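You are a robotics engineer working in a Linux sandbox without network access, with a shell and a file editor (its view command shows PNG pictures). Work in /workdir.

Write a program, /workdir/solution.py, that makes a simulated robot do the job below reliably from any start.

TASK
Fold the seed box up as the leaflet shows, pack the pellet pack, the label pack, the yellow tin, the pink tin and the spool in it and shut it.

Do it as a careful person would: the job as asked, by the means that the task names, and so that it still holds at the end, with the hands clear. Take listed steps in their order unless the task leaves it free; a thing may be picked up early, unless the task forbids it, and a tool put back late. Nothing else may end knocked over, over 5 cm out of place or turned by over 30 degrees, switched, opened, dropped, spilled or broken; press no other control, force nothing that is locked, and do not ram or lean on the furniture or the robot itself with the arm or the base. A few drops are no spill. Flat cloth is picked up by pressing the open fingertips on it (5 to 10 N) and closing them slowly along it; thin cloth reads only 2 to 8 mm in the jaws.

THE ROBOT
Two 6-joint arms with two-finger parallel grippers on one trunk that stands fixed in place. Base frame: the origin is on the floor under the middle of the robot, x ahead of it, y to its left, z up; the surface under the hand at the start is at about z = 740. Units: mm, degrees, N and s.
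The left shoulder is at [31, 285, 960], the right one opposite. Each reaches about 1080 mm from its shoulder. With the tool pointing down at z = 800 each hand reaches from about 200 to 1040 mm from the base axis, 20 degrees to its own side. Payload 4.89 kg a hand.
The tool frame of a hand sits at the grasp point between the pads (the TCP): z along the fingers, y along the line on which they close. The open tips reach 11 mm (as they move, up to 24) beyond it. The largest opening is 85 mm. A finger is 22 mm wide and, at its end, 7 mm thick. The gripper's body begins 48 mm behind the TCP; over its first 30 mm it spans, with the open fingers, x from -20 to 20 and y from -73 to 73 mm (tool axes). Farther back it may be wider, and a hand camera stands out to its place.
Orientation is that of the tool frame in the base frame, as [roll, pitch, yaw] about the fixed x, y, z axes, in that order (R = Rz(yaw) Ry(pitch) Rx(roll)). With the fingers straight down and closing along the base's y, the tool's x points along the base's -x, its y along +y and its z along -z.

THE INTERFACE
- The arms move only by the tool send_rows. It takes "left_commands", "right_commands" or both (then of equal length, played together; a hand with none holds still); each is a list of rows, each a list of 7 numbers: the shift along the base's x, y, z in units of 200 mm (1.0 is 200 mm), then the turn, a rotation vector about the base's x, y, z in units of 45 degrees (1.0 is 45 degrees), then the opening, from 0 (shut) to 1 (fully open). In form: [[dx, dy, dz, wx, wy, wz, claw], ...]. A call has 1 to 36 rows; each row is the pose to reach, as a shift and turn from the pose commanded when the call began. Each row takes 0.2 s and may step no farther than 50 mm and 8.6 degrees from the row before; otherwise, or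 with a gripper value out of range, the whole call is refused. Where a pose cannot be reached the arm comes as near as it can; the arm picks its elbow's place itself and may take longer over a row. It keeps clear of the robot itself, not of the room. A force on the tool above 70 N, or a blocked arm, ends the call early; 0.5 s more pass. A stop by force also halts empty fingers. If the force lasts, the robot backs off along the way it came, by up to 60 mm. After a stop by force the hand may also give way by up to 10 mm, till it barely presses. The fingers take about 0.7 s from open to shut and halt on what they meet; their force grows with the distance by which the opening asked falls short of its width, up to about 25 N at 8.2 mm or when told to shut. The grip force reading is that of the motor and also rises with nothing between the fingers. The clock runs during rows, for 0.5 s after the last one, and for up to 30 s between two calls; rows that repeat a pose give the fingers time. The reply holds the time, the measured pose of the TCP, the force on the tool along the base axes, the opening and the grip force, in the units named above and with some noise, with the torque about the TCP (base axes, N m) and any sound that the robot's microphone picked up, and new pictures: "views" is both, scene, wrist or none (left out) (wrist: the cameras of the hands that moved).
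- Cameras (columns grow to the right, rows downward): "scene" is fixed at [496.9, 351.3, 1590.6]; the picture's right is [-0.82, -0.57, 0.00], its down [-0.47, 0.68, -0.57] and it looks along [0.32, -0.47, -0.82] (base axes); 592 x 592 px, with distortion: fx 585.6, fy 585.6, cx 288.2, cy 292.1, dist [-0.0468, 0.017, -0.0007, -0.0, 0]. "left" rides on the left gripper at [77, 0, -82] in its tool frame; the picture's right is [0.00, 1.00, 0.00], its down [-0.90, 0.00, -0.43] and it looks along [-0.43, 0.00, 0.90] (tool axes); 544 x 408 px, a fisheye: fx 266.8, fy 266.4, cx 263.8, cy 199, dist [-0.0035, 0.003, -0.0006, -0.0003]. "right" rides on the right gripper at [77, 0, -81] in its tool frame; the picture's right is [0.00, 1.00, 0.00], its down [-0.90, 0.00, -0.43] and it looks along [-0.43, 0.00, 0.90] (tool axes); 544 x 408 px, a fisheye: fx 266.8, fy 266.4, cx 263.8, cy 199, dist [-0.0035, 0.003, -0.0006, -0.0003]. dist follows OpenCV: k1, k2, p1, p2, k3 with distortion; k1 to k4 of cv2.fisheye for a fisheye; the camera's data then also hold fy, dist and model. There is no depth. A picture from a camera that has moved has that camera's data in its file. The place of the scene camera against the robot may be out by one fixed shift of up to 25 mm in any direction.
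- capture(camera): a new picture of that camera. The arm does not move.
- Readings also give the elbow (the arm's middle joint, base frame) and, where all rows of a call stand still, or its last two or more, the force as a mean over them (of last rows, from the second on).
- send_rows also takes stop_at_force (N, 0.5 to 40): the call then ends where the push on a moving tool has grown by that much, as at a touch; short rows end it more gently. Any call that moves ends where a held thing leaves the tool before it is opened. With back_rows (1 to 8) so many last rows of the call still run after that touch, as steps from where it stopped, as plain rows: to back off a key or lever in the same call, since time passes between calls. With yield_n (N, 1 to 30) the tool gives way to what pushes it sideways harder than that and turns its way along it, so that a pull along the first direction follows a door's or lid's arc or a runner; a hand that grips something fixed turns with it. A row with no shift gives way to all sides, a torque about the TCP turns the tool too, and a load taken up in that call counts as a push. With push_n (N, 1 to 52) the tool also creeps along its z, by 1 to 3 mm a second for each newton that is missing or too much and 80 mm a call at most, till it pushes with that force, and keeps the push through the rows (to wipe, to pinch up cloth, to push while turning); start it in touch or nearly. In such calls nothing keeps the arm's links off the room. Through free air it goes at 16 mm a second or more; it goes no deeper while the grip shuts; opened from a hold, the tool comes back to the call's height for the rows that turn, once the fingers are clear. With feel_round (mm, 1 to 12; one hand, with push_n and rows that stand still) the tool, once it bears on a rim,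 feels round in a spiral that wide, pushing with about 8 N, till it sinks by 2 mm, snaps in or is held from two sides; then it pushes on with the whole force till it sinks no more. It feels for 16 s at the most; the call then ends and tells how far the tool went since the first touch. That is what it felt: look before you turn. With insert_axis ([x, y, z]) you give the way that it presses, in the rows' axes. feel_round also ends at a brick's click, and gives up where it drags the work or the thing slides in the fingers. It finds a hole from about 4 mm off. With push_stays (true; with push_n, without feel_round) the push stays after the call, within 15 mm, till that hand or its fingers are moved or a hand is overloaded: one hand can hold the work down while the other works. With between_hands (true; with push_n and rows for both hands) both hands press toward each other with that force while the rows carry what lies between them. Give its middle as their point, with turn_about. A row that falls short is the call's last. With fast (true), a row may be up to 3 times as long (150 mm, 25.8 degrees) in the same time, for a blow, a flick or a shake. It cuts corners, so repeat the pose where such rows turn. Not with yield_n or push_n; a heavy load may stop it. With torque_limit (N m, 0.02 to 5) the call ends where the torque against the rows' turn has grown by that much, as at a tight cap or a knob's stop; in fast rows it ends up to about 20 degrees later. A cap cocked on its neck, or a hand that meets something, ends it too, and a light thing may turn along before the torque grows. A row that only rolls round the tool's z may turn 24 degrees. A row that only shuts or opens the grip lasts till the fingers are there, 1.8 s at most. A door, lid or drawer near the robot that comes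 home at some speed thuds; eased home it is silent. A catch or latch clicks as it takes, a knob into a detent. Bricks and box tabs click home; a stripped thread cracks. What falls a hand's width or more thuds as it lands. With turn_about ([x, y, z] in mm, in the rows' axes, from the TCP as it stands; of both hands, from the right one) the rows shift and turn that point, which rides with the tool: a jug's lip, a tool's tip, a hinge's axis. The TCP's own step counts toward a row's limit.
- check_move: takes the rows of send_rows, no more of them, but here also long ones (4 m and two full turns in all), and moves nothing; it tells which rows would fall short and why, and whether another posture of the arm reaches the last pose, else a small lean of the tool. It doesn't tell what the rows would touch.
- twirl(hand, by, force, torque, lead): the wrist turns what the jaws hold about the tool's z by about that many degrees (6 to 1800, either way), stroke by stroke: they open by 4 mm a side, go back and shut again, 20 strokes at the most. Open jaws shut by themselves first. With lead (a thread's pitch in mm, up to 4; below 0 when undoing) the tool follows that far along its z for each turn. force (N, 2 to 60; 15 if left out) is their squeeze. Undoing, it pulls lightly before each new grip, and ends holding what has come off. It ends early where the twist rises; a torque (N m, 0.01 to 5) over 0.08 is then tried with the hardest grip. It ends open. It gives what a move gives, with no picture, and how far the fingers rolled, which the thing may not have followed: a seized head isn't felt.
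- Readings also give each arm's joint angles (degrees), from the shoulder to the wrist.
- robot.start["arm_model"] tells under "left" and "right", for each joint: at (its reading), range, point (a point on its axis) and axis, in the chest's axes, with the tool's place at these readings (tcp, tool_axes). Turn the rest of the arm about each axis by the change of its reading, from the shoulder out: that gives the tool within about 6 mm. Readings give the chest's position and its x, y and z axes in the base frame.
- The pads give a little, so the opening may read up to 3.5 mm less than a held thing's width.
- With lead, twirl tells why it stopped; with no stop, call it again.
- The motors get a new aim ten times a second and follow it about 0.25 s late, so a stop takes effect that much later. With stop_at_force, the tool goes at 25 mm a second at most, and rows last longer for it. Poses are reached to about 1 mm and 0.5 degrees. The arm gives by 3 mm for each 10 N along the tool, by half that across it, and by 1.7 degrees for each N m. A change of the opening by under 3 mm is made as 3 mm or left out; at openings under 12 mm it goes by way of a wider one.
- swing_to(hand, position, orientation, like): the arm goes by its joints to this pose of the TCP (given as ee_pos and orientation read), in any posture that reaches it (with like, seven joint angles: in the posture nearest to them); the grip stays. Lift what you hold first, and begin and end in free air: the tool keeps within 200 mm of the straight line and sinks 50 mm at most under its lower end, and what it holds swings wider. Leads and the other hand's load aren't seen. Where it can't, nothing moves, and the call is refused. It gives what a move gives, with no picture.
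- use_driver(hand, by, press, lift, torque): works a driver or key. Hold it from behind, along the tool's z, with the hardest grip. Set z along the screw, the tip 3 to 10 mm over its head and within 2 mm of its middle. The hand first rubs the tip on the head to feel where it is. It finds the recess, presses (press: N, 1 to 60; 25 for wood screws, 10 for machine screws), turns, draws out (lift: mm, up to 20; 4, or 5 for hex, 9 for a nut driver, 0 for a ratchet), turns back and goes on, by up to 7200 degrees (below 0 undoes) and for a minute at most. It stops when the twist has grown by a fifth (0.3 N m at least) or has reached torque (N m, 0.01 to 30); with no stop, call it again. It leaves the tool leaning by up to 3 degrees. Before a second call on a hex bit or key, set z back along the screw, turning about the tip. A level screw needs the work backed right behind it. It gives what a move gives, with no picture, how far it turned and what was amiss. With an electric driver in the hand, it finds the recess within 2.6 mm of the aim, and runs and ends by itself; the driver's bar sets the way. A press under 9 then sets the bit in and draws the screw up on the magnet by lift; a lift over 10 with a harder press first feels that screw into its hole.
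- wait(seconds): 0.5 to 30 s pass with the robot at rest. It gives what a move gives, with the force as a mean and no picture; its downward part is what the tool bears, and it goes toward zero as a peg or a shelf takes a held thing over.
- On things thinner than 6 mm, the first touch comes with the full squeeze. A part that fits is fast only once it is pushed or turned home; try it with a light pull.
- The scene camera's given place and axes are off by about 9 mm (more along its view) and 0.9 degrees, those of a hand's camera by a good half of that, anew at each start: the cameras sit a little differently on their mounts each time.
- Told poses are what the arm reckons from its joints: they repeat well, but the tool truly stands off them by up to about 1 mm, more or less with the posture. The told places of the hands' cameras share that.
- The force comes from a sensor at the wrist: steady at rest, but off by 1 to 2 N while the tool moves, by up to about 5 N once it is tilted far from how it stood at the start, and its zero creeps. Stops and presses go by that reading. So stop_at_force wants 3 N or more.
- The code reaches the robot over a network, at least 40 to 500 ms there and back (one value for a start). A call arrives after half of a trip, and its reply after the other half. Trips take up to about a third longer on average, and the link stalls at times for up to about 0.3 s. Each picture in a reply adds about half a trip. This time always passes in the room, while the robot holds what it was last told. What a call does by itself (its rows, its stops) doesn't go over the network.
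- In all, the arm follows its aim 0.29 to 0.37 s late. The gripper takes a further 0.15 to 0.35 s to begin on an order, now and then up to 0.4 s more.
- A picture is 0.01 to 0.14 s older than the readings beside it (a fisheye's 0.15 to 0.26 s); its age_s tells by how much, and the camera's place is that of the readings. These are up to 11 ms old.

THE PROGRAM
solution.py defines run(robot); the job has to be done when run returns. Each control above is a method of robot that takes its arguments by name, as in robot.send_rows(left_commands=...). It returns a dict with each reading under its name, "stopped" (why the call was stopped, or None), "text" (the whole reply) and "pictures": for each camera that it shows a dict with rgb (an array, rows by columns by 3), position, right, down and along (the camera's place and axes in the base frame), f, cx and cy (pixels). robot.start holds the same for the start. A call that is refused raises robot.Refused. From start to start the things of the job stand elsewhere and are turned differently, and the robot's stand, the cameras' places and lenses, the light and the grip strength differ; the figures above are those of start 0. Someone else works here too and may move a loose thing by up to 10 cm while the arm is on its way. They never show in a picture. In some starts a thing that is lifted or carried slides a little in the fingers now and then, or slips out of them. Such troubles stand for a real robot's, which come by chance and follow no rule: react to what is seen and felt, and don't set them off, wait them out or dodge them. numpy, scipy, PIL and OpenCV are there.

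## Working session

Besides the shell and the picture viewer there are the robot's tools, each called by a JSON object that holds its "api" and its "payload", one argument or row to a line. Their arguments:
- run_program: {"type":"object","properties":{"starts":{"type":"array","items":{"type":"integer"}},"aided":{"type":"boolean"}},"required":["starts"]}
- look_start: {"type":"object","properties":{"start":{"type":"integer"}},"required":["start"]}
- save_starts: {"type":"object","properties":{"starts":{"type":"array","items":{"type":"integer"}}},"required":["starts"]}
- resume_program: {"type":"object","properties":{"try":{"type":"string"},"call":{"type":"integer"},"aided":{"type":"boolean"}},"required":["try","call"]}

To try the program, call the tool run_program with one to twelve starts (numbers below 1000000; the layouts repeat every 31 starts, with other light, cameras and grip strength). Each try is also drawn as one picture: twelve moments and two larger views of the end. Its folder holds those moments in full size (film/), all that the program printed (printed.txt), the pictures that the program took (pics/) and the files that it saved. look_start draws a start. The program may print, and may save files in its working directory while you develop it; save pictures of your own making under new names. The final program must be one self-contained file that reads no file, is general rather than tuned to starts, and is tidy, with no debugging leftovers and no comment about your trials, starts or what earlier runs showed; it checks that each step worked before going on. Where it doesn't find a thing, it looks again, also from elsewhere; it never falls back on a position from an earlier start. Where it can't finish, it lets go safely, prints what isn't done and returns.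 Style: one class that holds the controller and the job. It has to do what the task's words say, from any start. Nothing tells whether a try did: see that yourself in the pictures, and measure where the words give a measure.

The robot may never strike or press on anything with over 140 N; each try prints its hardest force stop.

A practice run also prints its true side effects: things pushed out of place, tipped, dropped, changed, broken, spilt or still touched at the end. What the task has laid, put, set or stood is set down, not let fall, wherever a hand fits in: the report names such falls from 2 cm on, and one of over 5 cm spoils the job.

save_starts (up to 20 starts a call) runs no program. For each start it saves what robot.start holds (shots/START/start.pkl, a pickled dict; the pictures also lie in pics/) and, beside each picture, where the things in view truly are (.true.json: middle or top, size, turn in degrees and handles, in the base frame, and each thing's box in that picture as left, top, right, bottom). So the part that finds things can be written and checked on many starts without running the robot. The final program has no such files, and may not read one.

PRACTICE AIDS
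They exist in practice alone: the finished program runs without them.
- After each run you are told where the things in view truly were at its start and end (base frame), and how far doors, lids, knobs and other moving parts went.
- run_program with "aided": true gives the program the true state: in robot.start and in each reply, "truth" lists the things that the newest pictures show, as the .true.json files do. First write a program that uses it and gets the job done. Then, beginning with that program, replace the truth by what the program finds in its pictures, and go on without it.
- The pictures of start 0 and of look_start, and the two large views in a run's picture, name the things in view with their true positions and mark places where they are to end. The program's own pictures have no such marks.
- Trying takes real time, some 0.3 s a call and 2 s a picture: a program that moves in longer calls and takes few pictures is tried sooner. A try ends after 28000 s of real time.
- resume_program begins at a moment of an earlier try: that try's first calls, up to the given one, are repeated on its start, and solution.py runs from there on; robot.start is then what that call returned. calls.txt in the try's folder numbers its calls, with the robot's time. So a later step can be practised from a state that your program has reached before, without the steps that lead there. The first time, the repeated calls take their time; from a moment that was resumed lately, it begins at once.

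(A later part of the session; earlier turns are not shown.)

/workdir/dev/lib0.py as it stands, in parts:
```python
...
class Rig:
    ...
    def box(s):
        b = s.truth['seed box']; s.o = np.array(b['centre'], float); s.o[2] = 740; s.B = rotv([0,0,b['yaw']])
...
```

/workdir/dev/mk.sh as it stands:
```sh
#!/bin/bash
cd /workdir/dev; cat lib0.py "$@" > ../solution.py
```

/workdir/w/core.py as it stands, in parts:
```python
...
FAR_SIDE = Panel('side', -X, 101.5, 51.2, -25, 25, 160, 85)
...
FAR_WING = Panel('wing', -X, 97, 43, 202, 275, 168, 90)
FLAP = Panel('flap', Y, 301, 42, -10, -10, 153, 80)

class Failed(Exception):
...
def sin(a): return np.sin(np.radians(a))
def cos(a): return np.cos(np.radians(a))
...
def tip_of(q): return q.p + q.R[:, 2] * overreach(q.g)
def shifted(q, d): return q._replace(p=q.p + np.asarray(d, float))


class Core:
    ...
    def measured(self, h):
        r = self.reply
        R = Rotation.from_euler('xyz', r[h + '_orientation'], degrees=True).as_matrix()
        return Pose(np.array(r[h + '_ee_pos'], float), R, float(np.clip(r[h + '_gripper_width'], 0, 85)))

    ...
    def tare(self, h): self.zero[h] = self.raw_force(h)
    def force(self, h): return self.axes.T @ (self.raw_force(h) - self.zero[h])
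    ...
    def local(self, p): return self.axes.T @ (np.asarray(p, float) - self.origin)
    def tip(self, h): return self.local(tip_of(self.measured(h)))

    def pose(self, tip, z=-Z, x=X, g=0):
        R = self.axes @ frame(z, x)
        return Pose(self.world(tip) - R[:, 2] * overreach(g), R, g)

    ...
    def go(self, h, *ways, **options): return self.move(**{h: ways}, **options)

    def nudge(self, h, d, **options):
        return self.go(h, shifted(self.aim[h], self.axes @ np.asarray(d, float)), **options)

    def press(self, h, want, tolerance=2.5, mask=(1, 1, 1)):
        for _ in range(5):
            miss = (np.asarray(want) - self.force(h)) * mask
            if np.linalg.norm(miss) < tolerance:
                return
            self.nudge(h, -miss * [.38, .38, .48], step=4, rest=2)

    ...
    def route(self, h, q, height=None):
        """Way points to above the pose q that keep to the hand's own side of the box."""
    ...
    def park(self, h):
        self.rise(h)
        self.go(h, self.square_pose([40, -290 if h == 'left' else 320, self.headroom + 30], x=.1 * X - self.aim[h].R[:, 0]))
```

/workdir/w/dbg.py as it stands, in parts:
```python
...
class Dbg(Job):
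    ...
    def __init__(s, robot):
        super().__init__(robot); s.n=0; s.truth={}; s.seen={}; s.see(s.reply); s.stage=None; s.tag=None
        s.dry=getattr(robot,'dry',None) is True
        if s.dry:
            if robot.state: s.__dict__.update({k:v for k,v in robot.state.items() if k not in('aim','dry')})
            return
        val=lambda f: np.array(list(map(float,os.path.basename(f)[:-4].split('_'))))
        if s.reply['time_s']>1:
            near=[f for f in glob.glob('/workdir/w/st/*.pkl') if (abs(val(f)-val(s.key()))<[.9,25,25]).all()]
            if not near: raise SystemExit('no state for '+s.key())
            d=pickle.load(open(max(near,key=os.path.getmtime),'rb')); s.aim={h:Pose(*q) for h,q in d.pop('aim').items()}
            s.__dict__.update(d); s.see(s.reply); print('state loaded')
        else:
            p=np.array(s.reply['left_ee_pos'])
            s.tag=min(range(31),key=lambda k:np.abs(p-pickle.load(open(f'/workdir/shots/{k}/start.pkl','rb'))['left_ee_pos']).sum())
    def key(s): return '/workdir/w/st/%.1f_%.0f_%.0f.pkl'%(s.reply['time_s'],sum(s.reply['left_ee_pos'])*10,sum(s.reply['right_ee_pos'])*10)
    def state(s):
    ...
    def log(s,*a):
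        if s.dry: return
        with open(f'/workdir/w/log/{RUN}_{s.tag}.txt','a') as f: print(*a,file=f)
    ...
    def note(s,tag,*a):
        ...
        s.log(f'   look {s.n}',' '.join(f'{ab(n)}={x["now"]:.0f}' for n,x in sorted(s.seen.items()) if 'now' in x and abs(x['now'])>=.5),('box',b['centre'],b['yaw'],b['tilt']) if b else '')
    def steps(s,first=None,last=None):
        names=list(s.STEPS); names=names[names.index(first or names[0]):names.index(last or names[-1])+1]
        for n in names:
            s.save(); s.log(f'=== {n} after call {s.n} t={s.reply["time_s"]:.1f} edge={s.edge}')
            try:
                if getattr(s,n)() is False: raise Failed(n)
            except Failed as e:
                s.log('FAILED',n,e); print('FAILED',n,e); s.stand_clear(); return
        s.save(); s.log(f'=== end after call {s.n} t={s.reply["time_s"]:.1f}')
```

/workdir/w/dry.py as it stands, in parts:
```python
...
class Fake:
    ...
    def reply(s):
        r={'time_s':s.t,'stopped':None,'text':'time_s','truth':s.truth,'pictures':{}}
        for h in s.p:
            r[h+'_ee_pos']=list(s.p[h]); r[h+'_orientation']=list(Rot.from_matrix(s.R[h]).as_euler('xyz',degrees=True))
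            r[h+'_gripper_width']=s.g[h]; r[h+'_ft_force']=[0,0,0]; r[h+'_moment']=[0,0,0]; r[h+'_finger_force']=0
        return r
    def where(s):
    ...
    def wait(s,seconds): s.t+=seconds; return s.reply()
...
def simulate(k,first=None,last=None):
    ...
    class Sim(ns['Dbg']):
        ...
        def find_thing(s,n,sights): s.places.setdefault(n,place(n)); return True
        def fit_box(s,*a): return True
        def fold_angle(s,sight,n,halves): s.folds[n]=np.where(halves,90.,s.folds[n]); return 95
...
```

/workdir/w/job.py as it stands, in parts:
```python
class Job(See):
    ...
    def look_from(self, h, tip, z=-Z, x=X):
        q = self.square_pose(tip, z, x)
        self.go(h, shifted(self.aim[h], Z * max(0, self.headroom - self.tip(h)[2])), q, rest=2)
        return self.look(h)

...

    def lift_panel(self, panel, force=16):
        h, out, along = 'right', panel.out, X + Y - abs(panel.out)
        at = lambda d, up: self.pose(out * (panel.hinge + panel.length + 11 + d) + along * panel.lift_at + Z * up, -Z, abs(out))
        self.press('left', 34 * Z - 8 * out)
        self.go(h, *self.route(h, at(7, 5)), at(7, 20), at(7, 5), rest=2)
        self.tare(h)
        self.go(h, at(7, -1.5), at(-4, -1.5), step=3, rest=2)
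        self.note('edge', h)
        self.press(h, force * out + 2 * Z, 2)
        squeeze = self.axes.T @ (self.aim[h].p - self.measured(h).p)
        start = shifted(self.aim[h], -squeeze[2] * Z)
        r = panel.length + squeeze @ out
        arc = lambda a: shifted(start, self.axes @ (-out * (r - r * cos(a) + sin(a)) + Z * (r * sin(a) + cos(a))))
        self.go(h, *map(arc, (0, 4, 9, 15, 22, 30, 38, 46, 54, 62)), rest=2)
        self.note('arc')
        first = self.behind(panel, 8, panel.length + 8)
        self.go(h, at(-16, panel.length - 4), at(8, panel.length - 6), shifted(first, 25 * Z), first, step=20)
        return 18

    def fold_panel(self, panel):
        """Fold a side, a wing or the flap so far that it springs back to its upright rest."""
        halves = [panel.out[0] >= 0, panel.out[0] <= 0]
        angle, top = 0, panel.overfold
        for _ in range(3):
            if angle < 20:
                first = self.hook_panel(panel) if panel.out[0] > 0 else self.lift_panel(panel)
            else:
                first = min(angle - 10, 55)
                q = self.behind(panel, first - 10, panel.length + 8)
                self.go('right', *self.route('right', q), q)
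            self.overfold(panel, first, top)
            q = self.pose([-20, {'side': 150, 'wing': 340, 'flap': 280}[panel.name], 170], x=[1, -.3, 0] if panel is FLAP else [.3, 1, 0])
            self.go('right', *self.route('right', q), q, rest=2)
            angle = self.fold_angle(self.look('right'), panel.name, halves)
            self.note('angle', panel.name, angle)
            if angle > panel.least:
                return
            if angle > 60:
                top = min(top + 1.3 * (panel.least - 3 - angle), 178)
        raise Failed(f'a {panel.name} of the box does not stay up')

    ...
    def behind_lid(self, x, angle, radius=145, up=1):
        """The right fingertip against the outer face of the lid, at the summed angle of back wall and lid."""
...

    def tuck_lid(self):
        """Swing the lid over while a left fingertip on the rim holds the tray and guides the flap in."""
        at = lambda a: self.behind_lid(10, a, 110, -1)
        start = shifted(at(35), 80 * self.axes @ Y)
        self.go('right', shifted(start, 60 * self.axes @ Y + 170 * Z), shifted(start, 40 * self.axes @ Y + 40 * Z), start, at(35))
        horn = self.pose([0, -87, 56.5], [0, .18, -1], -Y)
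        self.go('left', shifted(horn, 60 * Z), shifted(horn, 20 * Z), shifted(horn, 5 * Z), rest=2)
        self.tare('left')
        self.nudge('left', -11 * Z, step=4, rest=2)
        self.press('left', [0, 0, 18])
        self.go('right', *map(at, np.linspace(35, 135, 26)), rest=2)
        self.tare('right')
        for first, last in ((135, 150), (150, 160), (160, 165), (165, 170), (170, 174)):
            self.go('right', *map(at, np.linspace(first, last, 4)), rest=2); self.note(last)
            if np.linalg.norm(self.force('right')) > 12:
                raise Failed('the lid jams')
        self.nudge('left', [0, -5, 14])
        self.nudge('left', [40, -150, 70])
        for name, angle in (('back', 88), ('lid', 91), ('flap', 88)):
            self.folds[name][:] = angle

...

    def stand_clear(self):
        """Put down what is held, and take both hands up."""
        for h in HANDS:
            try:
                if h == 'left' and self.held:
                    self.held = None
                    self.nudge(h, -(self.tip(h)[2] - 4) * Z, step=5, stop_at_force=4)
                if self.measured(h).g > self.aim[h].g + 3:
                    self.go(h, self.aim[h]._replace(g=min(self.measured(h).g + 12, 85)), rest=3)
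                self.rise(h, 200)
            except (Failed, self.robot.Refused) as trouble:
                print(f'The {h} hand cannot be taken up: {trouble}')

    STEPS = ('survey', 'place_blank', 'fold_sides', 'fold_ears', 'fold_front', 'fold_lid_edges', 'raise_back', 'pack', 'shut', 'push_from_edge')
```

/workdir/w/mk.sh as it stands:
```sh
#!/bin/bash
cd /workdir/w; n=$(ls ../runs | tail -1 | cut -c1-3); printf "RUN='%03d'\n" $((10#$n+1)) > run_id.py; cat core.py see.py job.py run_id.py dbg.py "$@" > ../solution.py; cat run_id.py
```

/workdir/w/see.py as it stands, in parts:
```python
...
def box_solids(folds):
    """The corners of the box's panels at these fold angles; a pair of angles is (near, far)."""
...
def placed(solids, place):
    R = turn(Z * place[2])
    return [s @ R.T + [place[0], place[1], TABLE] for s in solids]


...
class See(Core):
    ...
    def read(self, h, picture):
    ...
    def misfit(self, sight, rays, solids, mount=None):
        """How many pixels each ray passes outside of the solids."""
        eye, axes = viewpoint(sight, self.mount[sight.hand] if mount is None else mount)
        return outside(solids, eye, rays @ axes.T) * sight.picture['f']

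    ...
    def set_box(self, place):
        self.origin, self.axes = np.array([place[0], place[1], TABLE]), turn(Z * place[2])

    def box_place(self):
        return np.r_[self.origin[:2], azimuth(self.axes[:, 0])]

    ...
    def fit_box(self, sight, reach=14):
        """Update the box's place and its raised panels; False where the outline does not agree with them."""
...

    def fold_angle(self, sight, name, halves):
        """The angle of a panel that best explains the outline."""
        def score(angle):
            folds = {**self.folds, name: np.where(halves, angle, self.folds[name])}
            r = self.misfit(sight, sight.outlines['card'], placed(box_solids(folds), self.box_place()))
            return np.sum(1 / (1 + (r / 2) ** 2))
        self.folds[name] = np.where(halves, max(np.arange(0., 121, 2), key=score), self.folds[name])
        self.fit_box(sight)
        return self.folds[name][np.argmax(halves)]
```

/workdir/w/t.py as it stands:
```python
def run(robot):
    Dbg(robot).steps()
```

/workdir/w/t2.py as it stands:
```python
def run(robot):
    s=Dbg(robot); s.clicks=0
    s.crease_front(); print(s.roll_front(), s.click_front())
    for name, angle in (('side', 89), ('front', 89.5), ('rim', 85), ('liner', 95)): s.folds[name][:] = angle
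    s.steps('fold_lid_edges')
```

```bash
cd /workdir/w; grep -E "angle t|===" log/046_27.txt | cut -c1-80; python - <<'E'
def rep(s,a,b):
    assert s.count(a)==1,(s.count(a),a)
    return s.replace(a,b)
def between(s,a,b,new):
    i=s.index(a); j=s.index(b,i) if b else len(s)
    return s[:i]+new+s[j:]
s=open('core.py').read()
s=rep(s,"-10, -10, 153, 80)","-10, -10, 122, 58)")
open('core.py','w').write(s)
s=open('see.py').read()
s=between(s,"    def fold_angle(self, sight, name, halves):",None,'''    def match_folds(self, sight, choices):
        """Take on the one of these sets of fold angles that best explains the outline, and refine it."""
        def score(choice):
            solids = placed(box_solids({**self.folds, **choice}), self.box_place())
            return np.sum(1 / (1 + (self.misfit(sight, sight.outlines['card'], solids) / 2) ** 2))
        self.folds.update(max(choices, key=score))
        return self.fit_box(sight)

    def fold_angle(self, sight, name, halves):
        self.match_folds(sight, [{name: np.where(halves, a, self.folds[name])} for a in np.arange(0., 121, 2)])
        return self.folds[name][np.argmax(halves)]

    def lid_angle(self, sight):
        """The summed angle of back wall and lid: 180 when the box is shut."""
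        backs = {a: np.interp(a, [36, 105, 170], [36, 50, 87]) for a in range(36, 181, 2)}
        self.match_folds(sight, [{'back': np.full(2, b), 'lid': np.full(2, a - b)} for a, b in backs.items()])
        return self.folds['back'][0] + self.folds['lid'][0]
''')
open('see.py','w').write(s)
s=open('job.py').read()
s=between(s,"    def tuck_lid(self):","    def stand_clear(",'''    def swing_lid(self, first, last):
        """Push the lid from one angle to another; False if it jams."""
        self.go('right', *(self.behind_lid(10, a, 110, -1) for a in np.linspace(first, last, int(abs(last - first) / 4) + 2)), rest=2)
        self.note(f'lid {last}')
        return np.linalg.norm(self.force('right')) < 9

    def tuck_lid(self):
        """Swing the lid down while a left fingertip bends its flap in and guides it past the rim."""
        finger = lambda y, z: self.pose([0, y, z], [0, .18, -1], -Y)
        behind = self.behind_lid(10, 35, 110, -1)
        start = shifted(behind, 80 * self.axes @ Y)
        self.go('right', shifted(start, 60 * self.axes @ Y + 170 * Z), shifted(start, 40 * self.axes @ Y + 40 * Z), start, behind)
        self.go('left', finger(-100, 120), finger(-86, 76), finger(-86, 61), rest=2)
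        self.go('left', finger(-86, 48), step=4, rest=2)
        self.swing_lid(35, 125)
        self.tare('right')
        self.go('left', finger(-86, 64), finger(-130, 86))
        self.swing_lid(125, 155)
        self.go('left', finger(-116, 84), finger(-100, 76), finger(-82, 60), step=4, rest=2); self.note('flap bent')
        self.go('left', finger(-82, 48), step=4, rest=2)
        tucked = all(self.swing_lid(a, a + 5) for a in range(155, 175, 5))
        self.go('left', finger(-84, 66), finger(-130, 90), finger(-230, 130))
        return tucked

    def hold_lid(self):
        """Keep the lid pressed down while its creases settle, and let it go slowly."""
        self.go('right', self.behind_lid(10, 183, 110, -1), step=4, rest=2)
        self.press('right', 8 * Z, mask=Z); self.note('lid down', 'right')
        self.robot.wait(seconds=30)
        self.nudge('right', 25 * Z, step=2, rest=2)

    def push_from_edge(self):
        """Push the box wholly onto the table."""
        at = lambda x: self.pose([x, 0, 28], [-.25, 0, -1])
        way = self.edge + 115 - self.origin[0]
        if way > 10:
            self.park('right')
            self.go('left', *self.route('left', at(135), 100), at(135))
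            self.go('left', at(114 - way), step=6, rest=2)
            self.go('left', at(130 - way), shifted(at(130 - way), 100 * Z))
            self.set_box(self.box_place() + [way, 0, 0])

    def shut(self):
        for _ in range(3):
            if self.tuck_lid():
                self.hold_lid()
                self.push_from_edge()
            else:
                self.swing_lid(160, 70)
            self.park('left')
            self.folds['flap'][:] = 86
            if (self.lid_angle(self.look_from('right', [-20, 60, 340])) > 160 and
                    self.lid_angle(self.look_from('right', [70, 20, 150], [-.3, 0, -1])) > 174):
                return
        raise Failed('the lid does not stay shut')

''')
s=rep(s,", 'shut', 'push_from_edge')",", 'shut')")
open('job.py','w').write(s)
s=open('dbg.py').read()
s=between(s,"            p=np.array(s.reply['left_ee_pos'])","    def key(s)","            s.tag='%03d'%(round(sum(s.reply['left_ee_pos'])*10+sum(s.reply['right_ee_pos'])*10)%1000); print('log',s.tag)\n")
s=rep(s,"    def steps(s","""    def tuck_lid(s):
        s.peek='wrist'
        try: return super().tuck_lid()
        finally: s.peek=None
    def steps(s""")
open('dbg.py','w').write(s)
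s=open('dry.py').read()
s=rep(s,"        def fit_box(s,*a)","        def lid_angle(s,*a): return 180\n        def fit_box(s,*a)")
open('dry.py','w').write(s)
open('t2.py','w').write('''def lift_test(s,name,force=16,down=2,lean=0,follow=0,flat=False,steps=(0,2,4,6,9,12,15),at_y=-25):
    panel=FAR_SIDE; h,out='right',panel.out; s.log('-----',name)
    half=7 if flat else 11
    def at(d,up,a=0):
        t=lean+follow*a
        z=-Z*cos(t)+out*sin(t); side=out*cos(t)+Z*sin(t)
        return s.pose(out*(152.7+d)+Y*at_y+Z*up+half*side,z,Y if flat else X)
    s.go(h,*s.route(h,at(7,5),60),at(7,20),at(7,5),rest=2); s.tare(h)
    s.go(h,at(7,-1.5-(down-2)*.4),step=3,rest=2); s.note('table',h)
    s.go(h,at(-4,-1.5-(down-2)*.4),step=3,rest=2)
    s.press(h,force*out+down*Z,2); s.note('edge',h)
    sq=s.axes.T@(s.aim[h].p-s.measured(h).p)
    d0=(s.local(tip_of(s.aim[h]))-s.local(tip_of(at(0,0)))); d0[2]-=sq[2]
    r=51.2+sq@out
    for a in steps:
        s.go(h,shifted(at(0,0,a),s.axes@(d0-out*(r-r*cos(a)+sin(a))+Z*(r*sin(a)+cos(a)))),rest=1)
        s.log(f'  a={a} tip',s.tip(h),'F',s.force(h))
    s.go(h,at(12,16),rest=2)
def run(robot):
    s=Dbg(robot)
    if s.reply['time_s']<300:
        s.press('left',34*Z+8*X)
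        lift_test(s,'base')
        lift_test(s,'down8',down=8)
        lift_test(s,'lean4',lean=4)
        lift_test(s,'lean4follow',lean=4,follow=1,down=5)
        lift_test(s,'force9',force=9)
        lift_test(s,'flat',flat=True,lean=3)
    else:
        s.fold_panel(FLAP); s.steps('raise_back')
''')
E
./mk.sh t.py; OMP_NUM_THREADS=1 python dry.py L 9 24;  ./mk.sh t2.py;  OMP_NUM_THREADS=1 python dry.py 157.8
```

```text
=== survey after call 0 t=0.0 edge=None
=== place_blank after call 13 t=21.4 edge=589.4362119817046
=== fold_sides after call 37 t=66.8 edge=589.4362119817046
#53 angle t=115 side 86.4
#71 angle t=163 side 86.9
=== fold_ears after call 71 t=163.3 edge=589.4362119817046
=== fold_front after call 103 t=265.0 edge=589.4362119817046
=== fold_lid_edges after call 150 t=380.3 edge=589.4362119817046
#183 angle t=460 wing 94.1
#199 angle t=506 wing 96.5
#216 angle t=549 flap 86.3
=== raise_back after call 216 t=549.1 edge=589.4362119817046
=== pack after call 229 t=585.6 edge=589.4362119817046
=== shut after call 311 t=748.0 edge=589.4362119817046
=== push_from_edge after call 333 t=891.0 edge=589.4362119817046
=== end after call 344 t=915.6
RUN='047'
9: 250 calls 731s [-101   17    8] r15 pel r15 lab r15 yel r15 draw pin 70 r15 pin r15 spo
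24: 255 calls 747s [-121  -32   -4] r15 draw pel 31 r15 pel r15 lab r15 draw yel 80 r15 yel r15 pin r15 spo
RUN='047'
dry done 66 calls 97 s
```

{"api": "resume_program", "payload": {
  "try": "046_start45",
  "call": 70,
  "aided": true
}}

```text
start 45: the program ran to its end; ended at 280 s after 75 calls; force stops 0; side effects: seed box is still touched; picture: runs/047_start45/film.png
truly, at the start (base frame, mm): seed box middle [790.0, -265.0, 741.0], turned 159.0 degrees; pellet pack middle [708.0, 14.0, 752.0], turned 87.0 degrees; seed box inside top [790.0, -266.0, 743.0], turned 159.0 degrees; label pack middle [923.0, 95.0, 750.0], turned -101.0 degrees; yellow tin middle [828.0, 139.0, 751.0], turned -97.0 degrees; pink tin middle [816.0, 54.0, 751.0], turned -13.0 degrees; spool middle [856.0, 275.0, 753.0], turned 21.0 degrees; seed box right back ear middle [632.0, -325.0, 741.0], turned to 0.0 degrees (shut 90.0, open 0.0); seed box right side middle [671.0, -220.0, 741.0], turned to 0.0 degrees (shut 90.0, open 0.0); seed box right lid wing middle [603.0, -432.0, 741.0], turned to 0.0 degrees (shut 90.0, open 0.0); seed box right front ear middle [711.0, -115.0, 741.0], turned to -0.0 degrees (shut 90.0, open 0.0); seed box back wall middle [751.0, -370.0, 741.0], turned to -0.0 degrees (shut 90.0, open 0.0); seed box lid middle [714.0, -470.0, 741.0], turned to 0.0 degrees (shut 90.0, open 0.0); seed box front wall middle [830.0, -159.0, 741.0], turned to -0.0 degrees (shut 90.0, open 0.0); seed box wall top middle [840.0, -132.0, 741.0], turned to -0.0 degrees (shut 90.0, open 0.0); seed box inner wall middle [850.0, -106.0, 741.0], turned to -0.0 degrees (shut 90.0, open 0.0)
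truly, at the end (base frame, mm): seed box middle [664.0, -230.0, 741.0], turned 179.0 degrees; pellet pack middle [664.0, 93.0, 752.0], turned 87.0 degrees; seed box inside top [664.0, -232.0, 743.0], turned 179.0 degrees; label pack middle [923.0, 95.0, 750.0], turned -101.0 degrees; yellow tin middle [828.0, 139.0, 751.0], turned -97.0 degrees; pink tin middle [816.0, 54.0, 751.0], turned -13.0 degrees; spool middle [856.0, 275.0, 753.0], turned 21.0 degrees; seed box left side middle [791.0, -232.0, 745.0], turned to 8.3 degrees (shut 90.0, open 0.0); seed box front wall middle [665.0, -118.0, 742.0], turned to 0.0 degrees (shut 90.0, open 0.0); seed box right side middle [562.0, -230.0, 767.0], turned to 87.1 degrees (shut 90.0, open 0.0); seed box left front ear middle [792.0, -119.0, 745.0], turned to 0.0 degrees (shut 90.0, open 0.0); seed box wall top middle [666.0, -89.0, 742.0], turned to -0.0 degrees (shut 90.0, open 0.0); seed box right front ear middle [552.0, -119.0, 766.0], turned to -21.2 degrees (shut 90.0, open 0.0); seed box inner wall middle [666.0, -61.0, 742.0], turned to 0.0 degrees (shut 90.0, open 0.0); seed box left back ear middle [790.0, -343.0, 745.0], turned to 0.0 degrees (shut 90.0, open 0.0); seed box back wall middle [663.0, -343.0, 741.0], turned to 0.0 degrees (shut 90.0, open 0.0)
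truly, parts that move: seed box right back ear turns from 90 (shut) to 0 (open) degrees: 0 at the start, -46.7 to 0 on the way, -21.3 at the end; seed box right side turns from 90 (shut) to 0 (open) degrees: 0 at the start, 0 to 151.6 on the way, 87.1 at the end; seed box right lid wing turns from 90 (shut) to 0 (open) degrees: 0 at the start, 0 to 0 on the way, 0 at the end; seed box right front ear turns from 90 (shut) to 0 (open) degrees: -0 at the start, -46.7 to -0 on the way, -21.2 at the end; seed box back wall turns from 90 (shut) to 0 (open) degrees: -0 at the start, -0 to -0 on the way, 0 at the end; seed box lid turns from 90 (shut) to 0 (open) degrees: 0 at the start, 0 to 0 on the way, 0 at the end; seed box front wall turns from 90 (shut) to 0 (open) degrees: -0 at the start, -0 to -0 on the way, 0 at the end; seed box wall top turns from 90 (shut) to 0 (open) degrees: -0 at the start, -0.1 to -0 on the way, -0 at the end
state loaded
```

{"api": "resume_program", "payload": {
  "try": "046_start35",
  "call": 199,
  "aided": true
}}

```text
start 35: the program ran to its end; ended at 889 s after 160 calls; force stops 0; side effects: none; picture: runs/048_start35/film.png
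truly, at the start (base frame, mm): seed box middle [744.0, -280.0, 741.0], turned -176.0 degrees; pellet pack middle [668.0, -15.0, 752.0], turned -64.0 degrees; seed box inside top [744.0, -281.0, 743.0], turned -176.0 degrees; label pack middle [980.0, 30.0, 750.0], turned 39.0 degrees; yellow tin middle [883.0, -47.0, 751.0], turned 22.0 degrees; pink tin middle [762.0, 42.0, 751.0], turned -124.0 degrees; spool middle [741.0, 206.0, 753.0], turned -145.0 degrees; seed box right back ear middle [626.0, -400.0, 741.0], turned to 0.0 degrees (shut 90.0, open 0.0); seed box back wall middle [752.0, -392.0, 741.0], turned to -0.0 degrees (shut 90.0, open 0.0); seed box right lid wing middle [644.0, -510.0, 741.0], turned to 0.0 degrees (shut 90.0, open 0.0); seed box lid middle [760.0, -498.0, 741.0], turned to 0.0 degrees (shut 90.0, open 0.0); seed box right side middle [617.0, -289.0, 741.0], turned to 0.0 degrees (shut 90.0, open 0.0); seed box lid flap middle [768.0, -600.0, 741.0], turned to 0.0 degrees (shut 90.0, open 0.0); seed box left back ear middle [879.0, -382.0, 741.0], turned to 0.0 degrees (shut 90.0, open 0.0); seed box left lid wing middle [877.0, -493.0, 741.0], turned to 0.0 degrees (shut 90.0, open 0.0); seed box left side middle [871.0, -270.0, 741.0], turned to 0.0 degrees (shut 90.0, open 0.0)
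truly, at the end (base frame, mm): seed box middle [662.0, -28.0, 741.0], turned 180.0 degrees; pellet pack middle [616.0, 2.0, 755.0], turned -1.0 degrees; label pack middle [700.0, 1.0, 753.0], turned 1.0 degrees; yellow tin middle [717.0, -56.0, 754.0], turned 52.0 degrees; spool middle [601.0, -60.0, 756.0], turned -128.0 degrees; seed box lid flap middle [662.0, -107.0, 942.0], turned to 85.8 degrees (shut 90.0, open 0.0); seed box wall top middle [663.0, 56.0, 793.0], turned to 89.1 degrees (shut 90.0, open 0.0); seed box lid middle [662.0, -137.0, 862.0], turned to 46.1 degrees (shut 90.0, open 0.0); seed box left lid wing middle [758.0, -118.0, 863.0], turned to 91.0 degrees (shut 90.0, open 0.0); seed box front wall middle [663.0, 59.0, 767.0], turned to 89.4 degrees (shut 90.0, open 0.0); seed box inner wall middle [663.0, 52.0, 768.0], turned to 90.1 degrees (shut 90.0, open 0.0); seed box right lid wing middle [565.0, -116.0, 863.0], turned to 90.7 degrees (shut 90.0, open 0.0); seed box right side middle [561.0, -27.0, 767.0], turned to 89.5 degrees (shut 90.0, open 0.0); seed box left side middle [764.0, -29.0, 767.0], turned to 89.5 degrees (shut 90.0, open 0.0); seed box back wall middle [662.0, -131.0, 761.0], turned to 50.7 degrees (shut 90.0, open 0.0); seed box left back ear middle [735.0, -112.0, 767.0], turned to 89.8 degrees (shut 90.0, open 0.0)
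truly, parts that move: seed box right back ear turns from 90 (shut) to 0 (open) degrees: 0 at the start, -42.7 to 168.2 on the way, 90.4 at the end; seed box back wall turns from 90 (shut) to 0 (open) degrees: -0 at the start, -0.2 to 87.8 on the way, 50.7 at the end; seed box right lid wing turns from 90 (shut) to 0 (open) degrees: 0 at the start, 0 to 163.7 on the way, 90.7 at the end; seed box lid turns from 90 (shut) to 0 (open) degrees: 0 at the start, -0.6 to 81.1 on the way, 46.1 at the end; seed box right side turns from 90 (shut) to 0 (open) degrees: 0 at the start, 0 to 150.5 on the way, 89.5 at the end; seed box lid flap turns from 90 (shut) to 0 (open) degrees: 0 at the start, 0 to 148.9 on the way, 85.8 at the end; seed box left back ear turns from 90 (shut) to 0 (open) degrees: 0 at the start, -48.4 to 167.1 on the way, 89.8 at the end; seed box left lid wing turns from 90 (shut) to 0 (open) degrees: 0 at the start, 0 to 166.4 on the way, 91 at the end
state loaded
FAILED shut the lid does not stay shut
```

```bash
cd /workdir/w; cat log/047_14.txt | sed -E 's/ +/ /g; s/g0.0//' | awk '/^ a=/{printf "%s;", $0; next}{print ""; printf "%s", $0}' | sed -E 's/tip \[[^ ]* [^ ]* +([^]]*)\]/z\1/g' | cut -c1-330; F='s/LBE=.. //; s/RBE=.. //; s/(.box., //; s/si\[0.*li=9. ba/ba/; s/[LR]FE=.. //g; s/[LR]S=.. //g; s/g0.0//g; s/ e\[[^]]*\]//g'; echo; grep -E "angle t|over t" log/047_27.txt | cut -c1-100; sed -n '/=== shut/,$p' log/047_27.txt | sed "$F" | sed -E 's/ +/ /g' | cut -c1-150 | head -48
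```

```text
----- base
#74 table t=169 | R [-170.7 -25.1 -0.1] e[ 0. -0.1 1.4] F[0.3 0.2 2.4] 
#76 edge t=173 | R [-163.4 -25.3 -0.1] e[-5. 0. 2.3] F[-16.6 -0.2 0.7]  a=0 z2.3 F [-17.9 -0.2 -0.9]; a=2 z4.1 F [-17.2 -0.1 -1.3]; a=4 z4.9 F [-14.9 -0.7 -1.4]; a=6 z6.5 F [-16.3 0.1 -1.4]; a=9 z9.5 F [-16. -0.2 -1.7]; a=12 z11.5 F [-15.9 -0.4 -1.6]; a=15 z13.2 F [-0. 0.4 -0.4];
----- down8
#86 table t=188 | R [-170.6 -24.8 -0.3] e[0.1 0.2 3.6] F[3. 0.2 7.3] 
#89 edge t=193 | R [-163.4 -24.7 -0.1] e[-6.2 0.6 6.8] F[-16.8 0.7 7.4]  a=0 z3.  F [-19.8 -2. -0.3]; a=2 z4.5 F [-19.1 0.4 -0.6]; a=4 z6.6 F [-18.1 0.4 -0.7]; a=6 z7.6 F [-16.5 -0.2 -1. ]; a=9 z10.7 F [-17.1 -0.1 -0.6]; a=12 z12.4 F [-17.3 0.4 -0.8]; a=15 z14.6 F [-17.2 0.3 -0.6];
----- lean4
#99 table t=207 | R [-170.7 -24.7 0.6] e[-0.1 0.3 1.3] F[-0. 0. 1.5] 
#101 edge t=211 | R [-163.5 -24.8 0.9] e[-5.4 0.3 2.4] F[-16.7 -0. 0.8]  a=0 z3.8 F [-17.6 -0.6 -0.1]; a=2 z5.4 F [-17.2 -0.4 -0.2]; a=4 z6.8 F [-17.2 -0.6 -0.4]; a=6 z8.  F [-17.6 -0.4 -0.4]; a=9 z10.2 F [-16.8 -0.6 -0.6]; a=12 z13.  F [-16.8 -0.7 -0.7]; a=15 z15.5 F [-16.3 -0.2 -0.2];
----- lean4follow
#111 table t=226 | R [-170.2 -24.8 0.5] e[0.4 0.2 2.4] F[0.8 0.8 4.4] 
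#113 edge t=230 | R [-163.4 -24.9 0.8] e[-5.7 0.6 4.3] F[-15.3 -0.1 4. ]  a=0 z3.8 F [-15.9 -0.2 0.1]; a=2 z6.7 F [-16.5 0.1 0.6]; a=4 z8.9 F [-16.1 -0.3 1. ]; a=6 z10.2 F [-17.5 -0.2 0.2]; a=9 z13.1 F [-16.6 -0.4 0.1]; a=12 z15.7 F [-17.5 0.5 0.1]; a=15 z19.2 F [-17.8 -0.3 0.6];
----- force9
#123 table t=245 | R [-170.3 -24.6 -0.2] e[0.4 0.4 1.3] F[ 0.2 -0. 0.8] 
#125 edge t=248 | R [-162.5 -24.5 -0.1] e[-2. 0.8 2. ] F[-9.5 0.6 0.8]  a=0 z1.2 F [-9.1 0.5 -0. ]; a=2 z3.3 F [-9.4 0.6 -0.3]; a=4 z4.9 F [-9.8 0.3 -0.5]; a=6 z6.3 F [-9. 0.9 -0.6]; a=9 z8.  F [-9.4 0.6 -1.1]; a=12 z10.3 F [-8.7 1. -1.6]; a=15 z13.1 F [-6.6 0.9 -2.4];
----- flat
#135 table t=266 | R [-166.2 -24.8 0. ] e[0.6 0.2 1.2] F[1.1 0. 2.4] 
#137 edge t=269 | R [-163.5 -24.2 3.8] e[-4.5 1.3 4.4] F[-17.3 -0.4 2.5]  a=0 z6.9 F [-11.9 1.3 0.8]; a=2 z8.  F [-12.7 1.6 0.8]; a=4 z9.4 F [-12.1 1.4 0.4]; a=6 z10.4 F [-10.5 0.8 0. ]; a=9 z13.  F [-9.7 1. -0.5]; a=12 z14.7 F [-8.4 1. -1.5]; a=15 z16.8 F [-7.8 1.2 -1.1];

#206 over t=526 | R [-10.2 297.6  25.8] e[-0.2  0.5  0.9] F[0.  5.5 1.5] g0.0
#208 over t=531 | R [ -9.8 297.7  26. ] e[0.2 0.6 1.1] F[-0.4  4.5  2.1] g0.0
#210 over t=537 | R [-10.1 297.5  25.9] e[-0.1  0.4  1. ] F[-2.   4.   2.9] g0.0
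#214 angle t=545 flap 66.3
=== shut after call 309 t=743.1 edge=589.4362119817046
 look 310 BW=37 LLW=97 LF=68 RLW=95 [659.0, -141.0, 741.0], -179.0, 0)
 look 311 FW=89 IW=90 LLW=97 LF=68 RLW=95 WT=89 [659.0, -141.0, 741.0], -179.0, 0)
 look 312 FW=90 IW=90 LLW=97 LF=68 RLW=95 WT=89 [659.0, -141.0, 741.0], -179.0, 0)
 look 313 FW=90 IW=90 LLW=97 lid=31 LF=68 RLW=95 WT=89 [659.0, -141.0, 742.0], -179.0, 0)
#313 lid 125 t=762 | L [ 0.5 -85.9 53.6] F[ 2.6 -1.8 11.6] | R [ 10.1 34.9 145.5] F[-1.9 3.9 1.7] 
 look 314 FW=89 IW=90 LLW=97 lid=31 LF=68 RLW=95 WT=89 [659.0, -140.0, 741.0], -179.0, 0)
 look 315 FW=89 IW=90 LLW=97 lid=62 LF=68 RLW=95 WT=89 [659.0, -134.0, 741.0], -180.0, 0)
#315 lid 155 t=766 | L [ 0.6 -129.9 86.3] F[-0.1 0.7 -0.4] | R [ 10.1 -12. 100.4] F[ 0.8 -1.6 1. ] 
 look 316 FW=89 IW=90 LLW=97 lid=66 LF=106 RLW=95 WT=89 [659.0, -133.0, 741.0], -180.0, 0)
#316 flap bent t=771 | L [ 0.5 -82.1 60.3] F[ 0.3 -2.1 1.2] | R [ 10.6 -12.4 100.5] F[ 0.9 -0.7 -0.1] 
 look 317 FW=90 IW=90 LLW=97 lid=66 LF=104 RLW=95 WT=89 [659.0, -133.0, 741.0], -180.0, 0)
 look 318 FW=89 IW=90 LLW=97 lid=69 LF=109 RLW=95 WT=89 [659.0, -133.0, 741.0], -180.0, 0)
#318 lid 160 t=775 | L [ 0.8 -82.4 55.2] F[ 2.9 -2.3 14.3] | R [ 10.7 -15.1 94.7] F[ 2.1 -0.2 3.9] 
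 look 319 FW=89 IW=90 LLW=97 lid=74 LF=114 RLW=95 WT=89 [660.0, -133.0, 741.0], -180.0, 0)
#319 lid 165 t=776 | L [ 0.8 -82.3 55.2] F[ 2.8 -2.5 14.3] | R [ 10.4 -17.6 86.7] F[2.4 0.7 4.4] 
 look 320 FW=89 IW=90 LLW=97 lid=79 LF=115 RLW=95 WT=89 [660.0, -133.0, 741.0], -180.0, 0)
#320 lid 170 t=778 | L [ 0.7 -82.4 55.1] F[ 2.4 -2.9 13.9] | R [ 10. -18.2 81.2] F[ 4.2 5.1 11.6] 
 look 321 BW=88 FW=89 IW=90 LLW=97 lid=81 LF=94 RLW=95 WT=89 [660.0, -133.0, 741.0], -180.0, 0)
#322 lid 70 t=786 | L [ -0. -229.8 130.6] F[ 0.1 0.4 -0.5] | R [ 10.1 162.5 144. ] F[ 0.6 -1.3 0.2] 
 look 326 FW=89 IW=90 LLW=97 lid=46 LF=68 RLW=95 WT=89 [660.0, -133.0, 741.0], -180.0, 0)
#326 fit t=794 good 582 stray 0 err [-0.5 -0.5 0.1] ba=52 li=44 wi[0]=94 fl=74
 look 327 BW=51 LLW=97 lid=46 LF=68 RLW=95 [660.0, -133.0, 741.0], -180.0, 0)
 look 328 BW=51 FW=89 IW=90 lid=46 WT=89 [660.0, -133.0, 741.0], -180.0, 0)
 look 329 BW=51 FW=90 IW=90 lid=46 WT=89 [660.0, -133.0, 741.0], -180.0, 0)
 look 330 FW=90 IW=90 LLW=96 lid=57 LF=68 RLW=94 WT=89 [660.0, -133.0, 741.0], -180.0, 0)
#330 lid 125 t=812 | L [ 0.2 -86.3 53.4] F[ 3.1 -1.6 11.7] | R [ 10.3 35. 146.4] F[ 0.7 -1.2 0.1] 
 look 331 FW=89 IW=90 LLW=96 lid=57 LF=68 RLW=94 WT=89 [660.0, -133.0, 741.0], -180.0, 0)
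 look 332 BW=74 FW=89 IW=90 lid=57 LF=68 RLW=93 WT=89 [661.0, -60.0, 741.0], 179.0, 0)
#332 lid 155 t=816 | L [ 0.6 -129.8 86.4] F[ 0.1 0.8 -0. ] | R [ 9.4 -11.2 104.6] F[ 1.5 3.4 10.9] 
 look 333 BW=74 FW=89 IW=90 LLW=94 lid=57 LF=144 RLW=92 WT=89 [662.0, -60.0, 741.0], 179.0, 0)
#333 flap bent t=820 | L [ 0. -83. 61.] F[-0.8 -4.9 2.2] | R [ 9.3 -11.6 102.5] F[-0.4 1.3 6.5] 
 look 334 BW=75 FW=89 IW=90 LLW=93 lid=57 LF=147 RLW=92 WT=89 [662.0, -60.0, 741.0], 179.0, 0)
 look 335 BW=76 FW=89 IW=90 lid=57 LF=149 RLW=92 WT=89 [662.0, -60.0, 741.0], 179.0, 0)
#335 lid 160 t=824 | L [ 0. -83.8 48.1] F[-0.7 -6.7 -0.1] | R [ 9.6 -14. 100.1] F[ 3.9 6.4 17.3] 
 look 336 BW=78 LLW=92 lid=58 LF=86 RLW=92 WT=89 [662.0, -60.0, 741.0], 179.0, 0)
#337 lid 70 t=832 | L [ 0.5 -230.2 129.7] F[-0.5 -0.3 0.1] | R [ 10. 162.7 143.6] F[-0.3 0.7 0.3] 
 look 341 FW=89 IW=90 LLW=92 lid=46 LF=86 RLW=92 WT=89 [662.0, -60.0, 741.0], 179.0, 0)
#341 fit t=840 good 61 stray 93 err [ -4.6 -66.2 1.5] ba=71 li=70 wi[0]=94 fl=86
 look 342 BW=51 LLW=92 lid=46 LF=86 RLW=92 WT=89 [662.0, -60.0, 741.0], 179.0, 0)
 look 343 FW=89 IW=90 lid=46 WT=89 [662.0, -60.0, 741.0], 179.0, 0)
 look 344 BW=51 FW=89 IW=90 WT=89 [662.0, -60.0, 741.0], 179.0, 0)
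 look 345 FW=89 IW=90 lid=47 LF=86 RLW=92 WT=89 [662.0, -60.0, 741.0], 179.0, 0)
#345 lid 125 t=857 | L [ 0.3 -86.3 48.1] F[-0.4 -0.2 0.9] | R [ 10.4 34.7 145.9] F[ 0. -0.7 -0.3] 
 look 346 FW=89 IW=90 LLW=92 lid=47 LF=86 RLW=92 WT=89 [662.0, -60.0, 741.0], 179.0, 0)
 look 347 BW=66 FW=89 IW=90 lid=58 LF=86 RLW=92 WT=89 [663.0, -43.0, 741.0], 179.0, 0)
#347 lid 155 t=862 | L [ 0.6 -129.9 86. ] F[-0.3 0.4 -0.3] | R [ 9.3 -11.4 101.7] F[-0.2 1.2 2.8] 
 look 348 BW=61 FW=89 IW=90 LLW=92 lid=61 LF=127 RLW=92 WT=89 [663.0, -41.0, 741.0], 179.0, 0)
```

```bash
cd /workdir/w; cat > ed.py <<'E'
def rep(s,a,b):
    assert s.count(a)==1,(s.count(a),a)
    return s.replace(a,b)
def between(s,a,b,new):
    i=s.index(a); j=s.index(b,i) if b else len(s)
    return s[:i]+new+s[j:]
E
cat > lg.sh <<'E'
#!/bin/bash
sed 's/[LR]BE=.. //g; s/(.box., //; s/si\[0.*li=9. ba/ba/; s/[LR]FE=.. //g; s/[LR]S=.. //g; s/g0.0//g; s/ e\[[^]]*\]//g; s/FW=[89]. //; s/IW=[89]. //; s/WT=[89]. //; s/\.0,/,/g' | sed -E 's/ +/ /g' | cut -c1-${1:-140}
E
chmod +x lg.sh; python - <<'E'
from ed import *
s=open('job.py').read()
s=between(s,"    def lift_panel(self, panel","    def fold_panel(",'''    def lift_panel(self, panel):
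        """Raise a panel off the table by the friction of a fingertip that pushes on its edge and leans along with it."""
        h, out, along = 'right', panel.out, X + Y - abs(panel.out)

        def at(angle, radius, up=0):
            lean = np.interp(angle, [0, 16, 24, 50], [4, 20, 20, 0])
            corner = out * (panel.hinge + radius * cos(angle)) + along * panel.lift_at + Z * (radius * sin(angle) + up)
            return self.pose(corner + 11 * (out * cos(lean) + Z * sin(lean)), out * sin(lean) - Z * cos(lean), abs(out))
        beside = lambda up: at(0, panel.length + 8, up)
        self.press('left', 36 * Z - 9 * out)
        self.go(h, *self.route(h, beside(5)))
        for force in (18, 21, 24, 24):
            self.go(h, beside(20), beside(5), rest=2)
            self.tare(h)
            self.go(h, beside(-3), at(0, panel.length - 4, -3), step=3, rest=2)
            self.press(h, force * out + 4 * Z, 2); self.note('edge', h)
            radius = panel.length + self.axes.T @ (self.aim[h].p - at(0, panel.length).p) @ out
            floor = (self.measured(h).p - at(0, panel.length).p)[2]
            self.go(h, *(at(a, radius, floor) for a in (0, 3, 7, 11, 16, 22, 30, 38, 46, 54, 62)), rest=2)
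            self.note('arc')
            lifted = np.linalg.norm(self.force(h)) > 3
            self.go(h, at(0, panel.length - 16, panel.length - 4), beside(panel.length - 6), step=20)
            if lifted:
                break
        first = self.behind(panel, 8, panel.length + 8)
        self.go(h, shifted(first, 25 * Z), first, step=20)
        return 18

''')
s=between(s,"    def tuck_lid(self):","    def hold_lid(",'''    def tuck_lid(self):
        """Swing the lid down against a left fingertip that stops the tray, then bends the flap in past the rim."""
        stop = lambda y, z: self.pose([10, y - 9.5, z - 5.5], [0, .5, -.866], -Y)
        finger = lambda y, z: self.pose([10, y, z], [0, .18, -1], -Y)
        behind = self.behind_lid(10, 35, 110, -1)
        start = shifted(behind, 80 * self.axes @ Y)
        self.go('right', shifted(start, 60 * self.axes @ Y + 170 * Z), shifted(start, 40 * self.axes @ Y + 40 * Z), start, behind)
        self.go('left', stop(-130, 130), stop(-105, 40), rest=1)
        self.go('left', stop(-86, 40), step=4, rest=2)
        self.set_box(self.box_place() + np.r_[2 * self.axes[:2, 1], 0])
        self.swing_lid(35, 125)
        self.tare('right')
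        if not self.swing_lid(125, 155):
            return False
        self.go('left', stop(-120, 45), finger(-130, 84))
        self.go('left', finger(-116, 84), finger(-100, 76), finger(-84, 60), step=4, rest=2); self.note('flap bent')
        self.go('left', finger(-84, 48), step=4, rest=2)
        tucked = self.swing_lid(155, 163) and self.swing_lid(163, 168)
        self.go('left', finger(-86, 62), finger(-130, 80))
        return tucked

''')
s=rep(s,"""        self.go('right', self.behind_lid(10, 183, 110, -1), step=4, rest=2)""","""        self.go('right', *(self.behind_lid(10, a, 110, -1) for a in (173, 178, 183)), step=4, rest=2)""")
s=rep(s,"""            if self.tuck_lid():
                self.hold_lid()
                self.push_from_edge()
            else:
                self.swing_lid(160, 70)
            self.park('left')
""","""            tucked = self.tuck_lid()
            self.nudge('left', [0, -100, 50])
            if tucked:
                self.hold_lid()
                self.push_from_edge()
            else:
                self.swing_lid(155, 70)
            self.park('left')
""")
open('job.py','w').write(s)
open('t2.py','w').write('''def run(robot):
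    s=Dbg(robot)
    if s.reply['time_s']<300:
        s.folds['side'][0]=87; s.folds['front ear'][:]=s.folds['back ear'][:]=-20
        s.fold_panel(FAR_SIDE)
    else:
        s.steps('shut')
''')
E
./mk.sh t.py; OMP_NUM_THREADS=1 python dry.py L 9 24;  ./mk.sh t2.py; grep -n "^30[6-9]" ../runs/048_start35/calls.txt
```

```text
RUN='049'
9: 291 calls 817s [-101   17    8] r15 pel r15 lab r15 yel r15 draw pin 70 r15 pin r15 spo
24: 296 calls 832s [-121  -32   -4] r15 draw pel 31 r15 pel r15 lab r15 draw yel 80 r15 yel r15 pin r15 spo
RUN='049'
306:306 737.2 s send_rows
307:307 738.8 s send_rows
308:308 740.4 s send_rows
309:309 743.1 s send_rows
```

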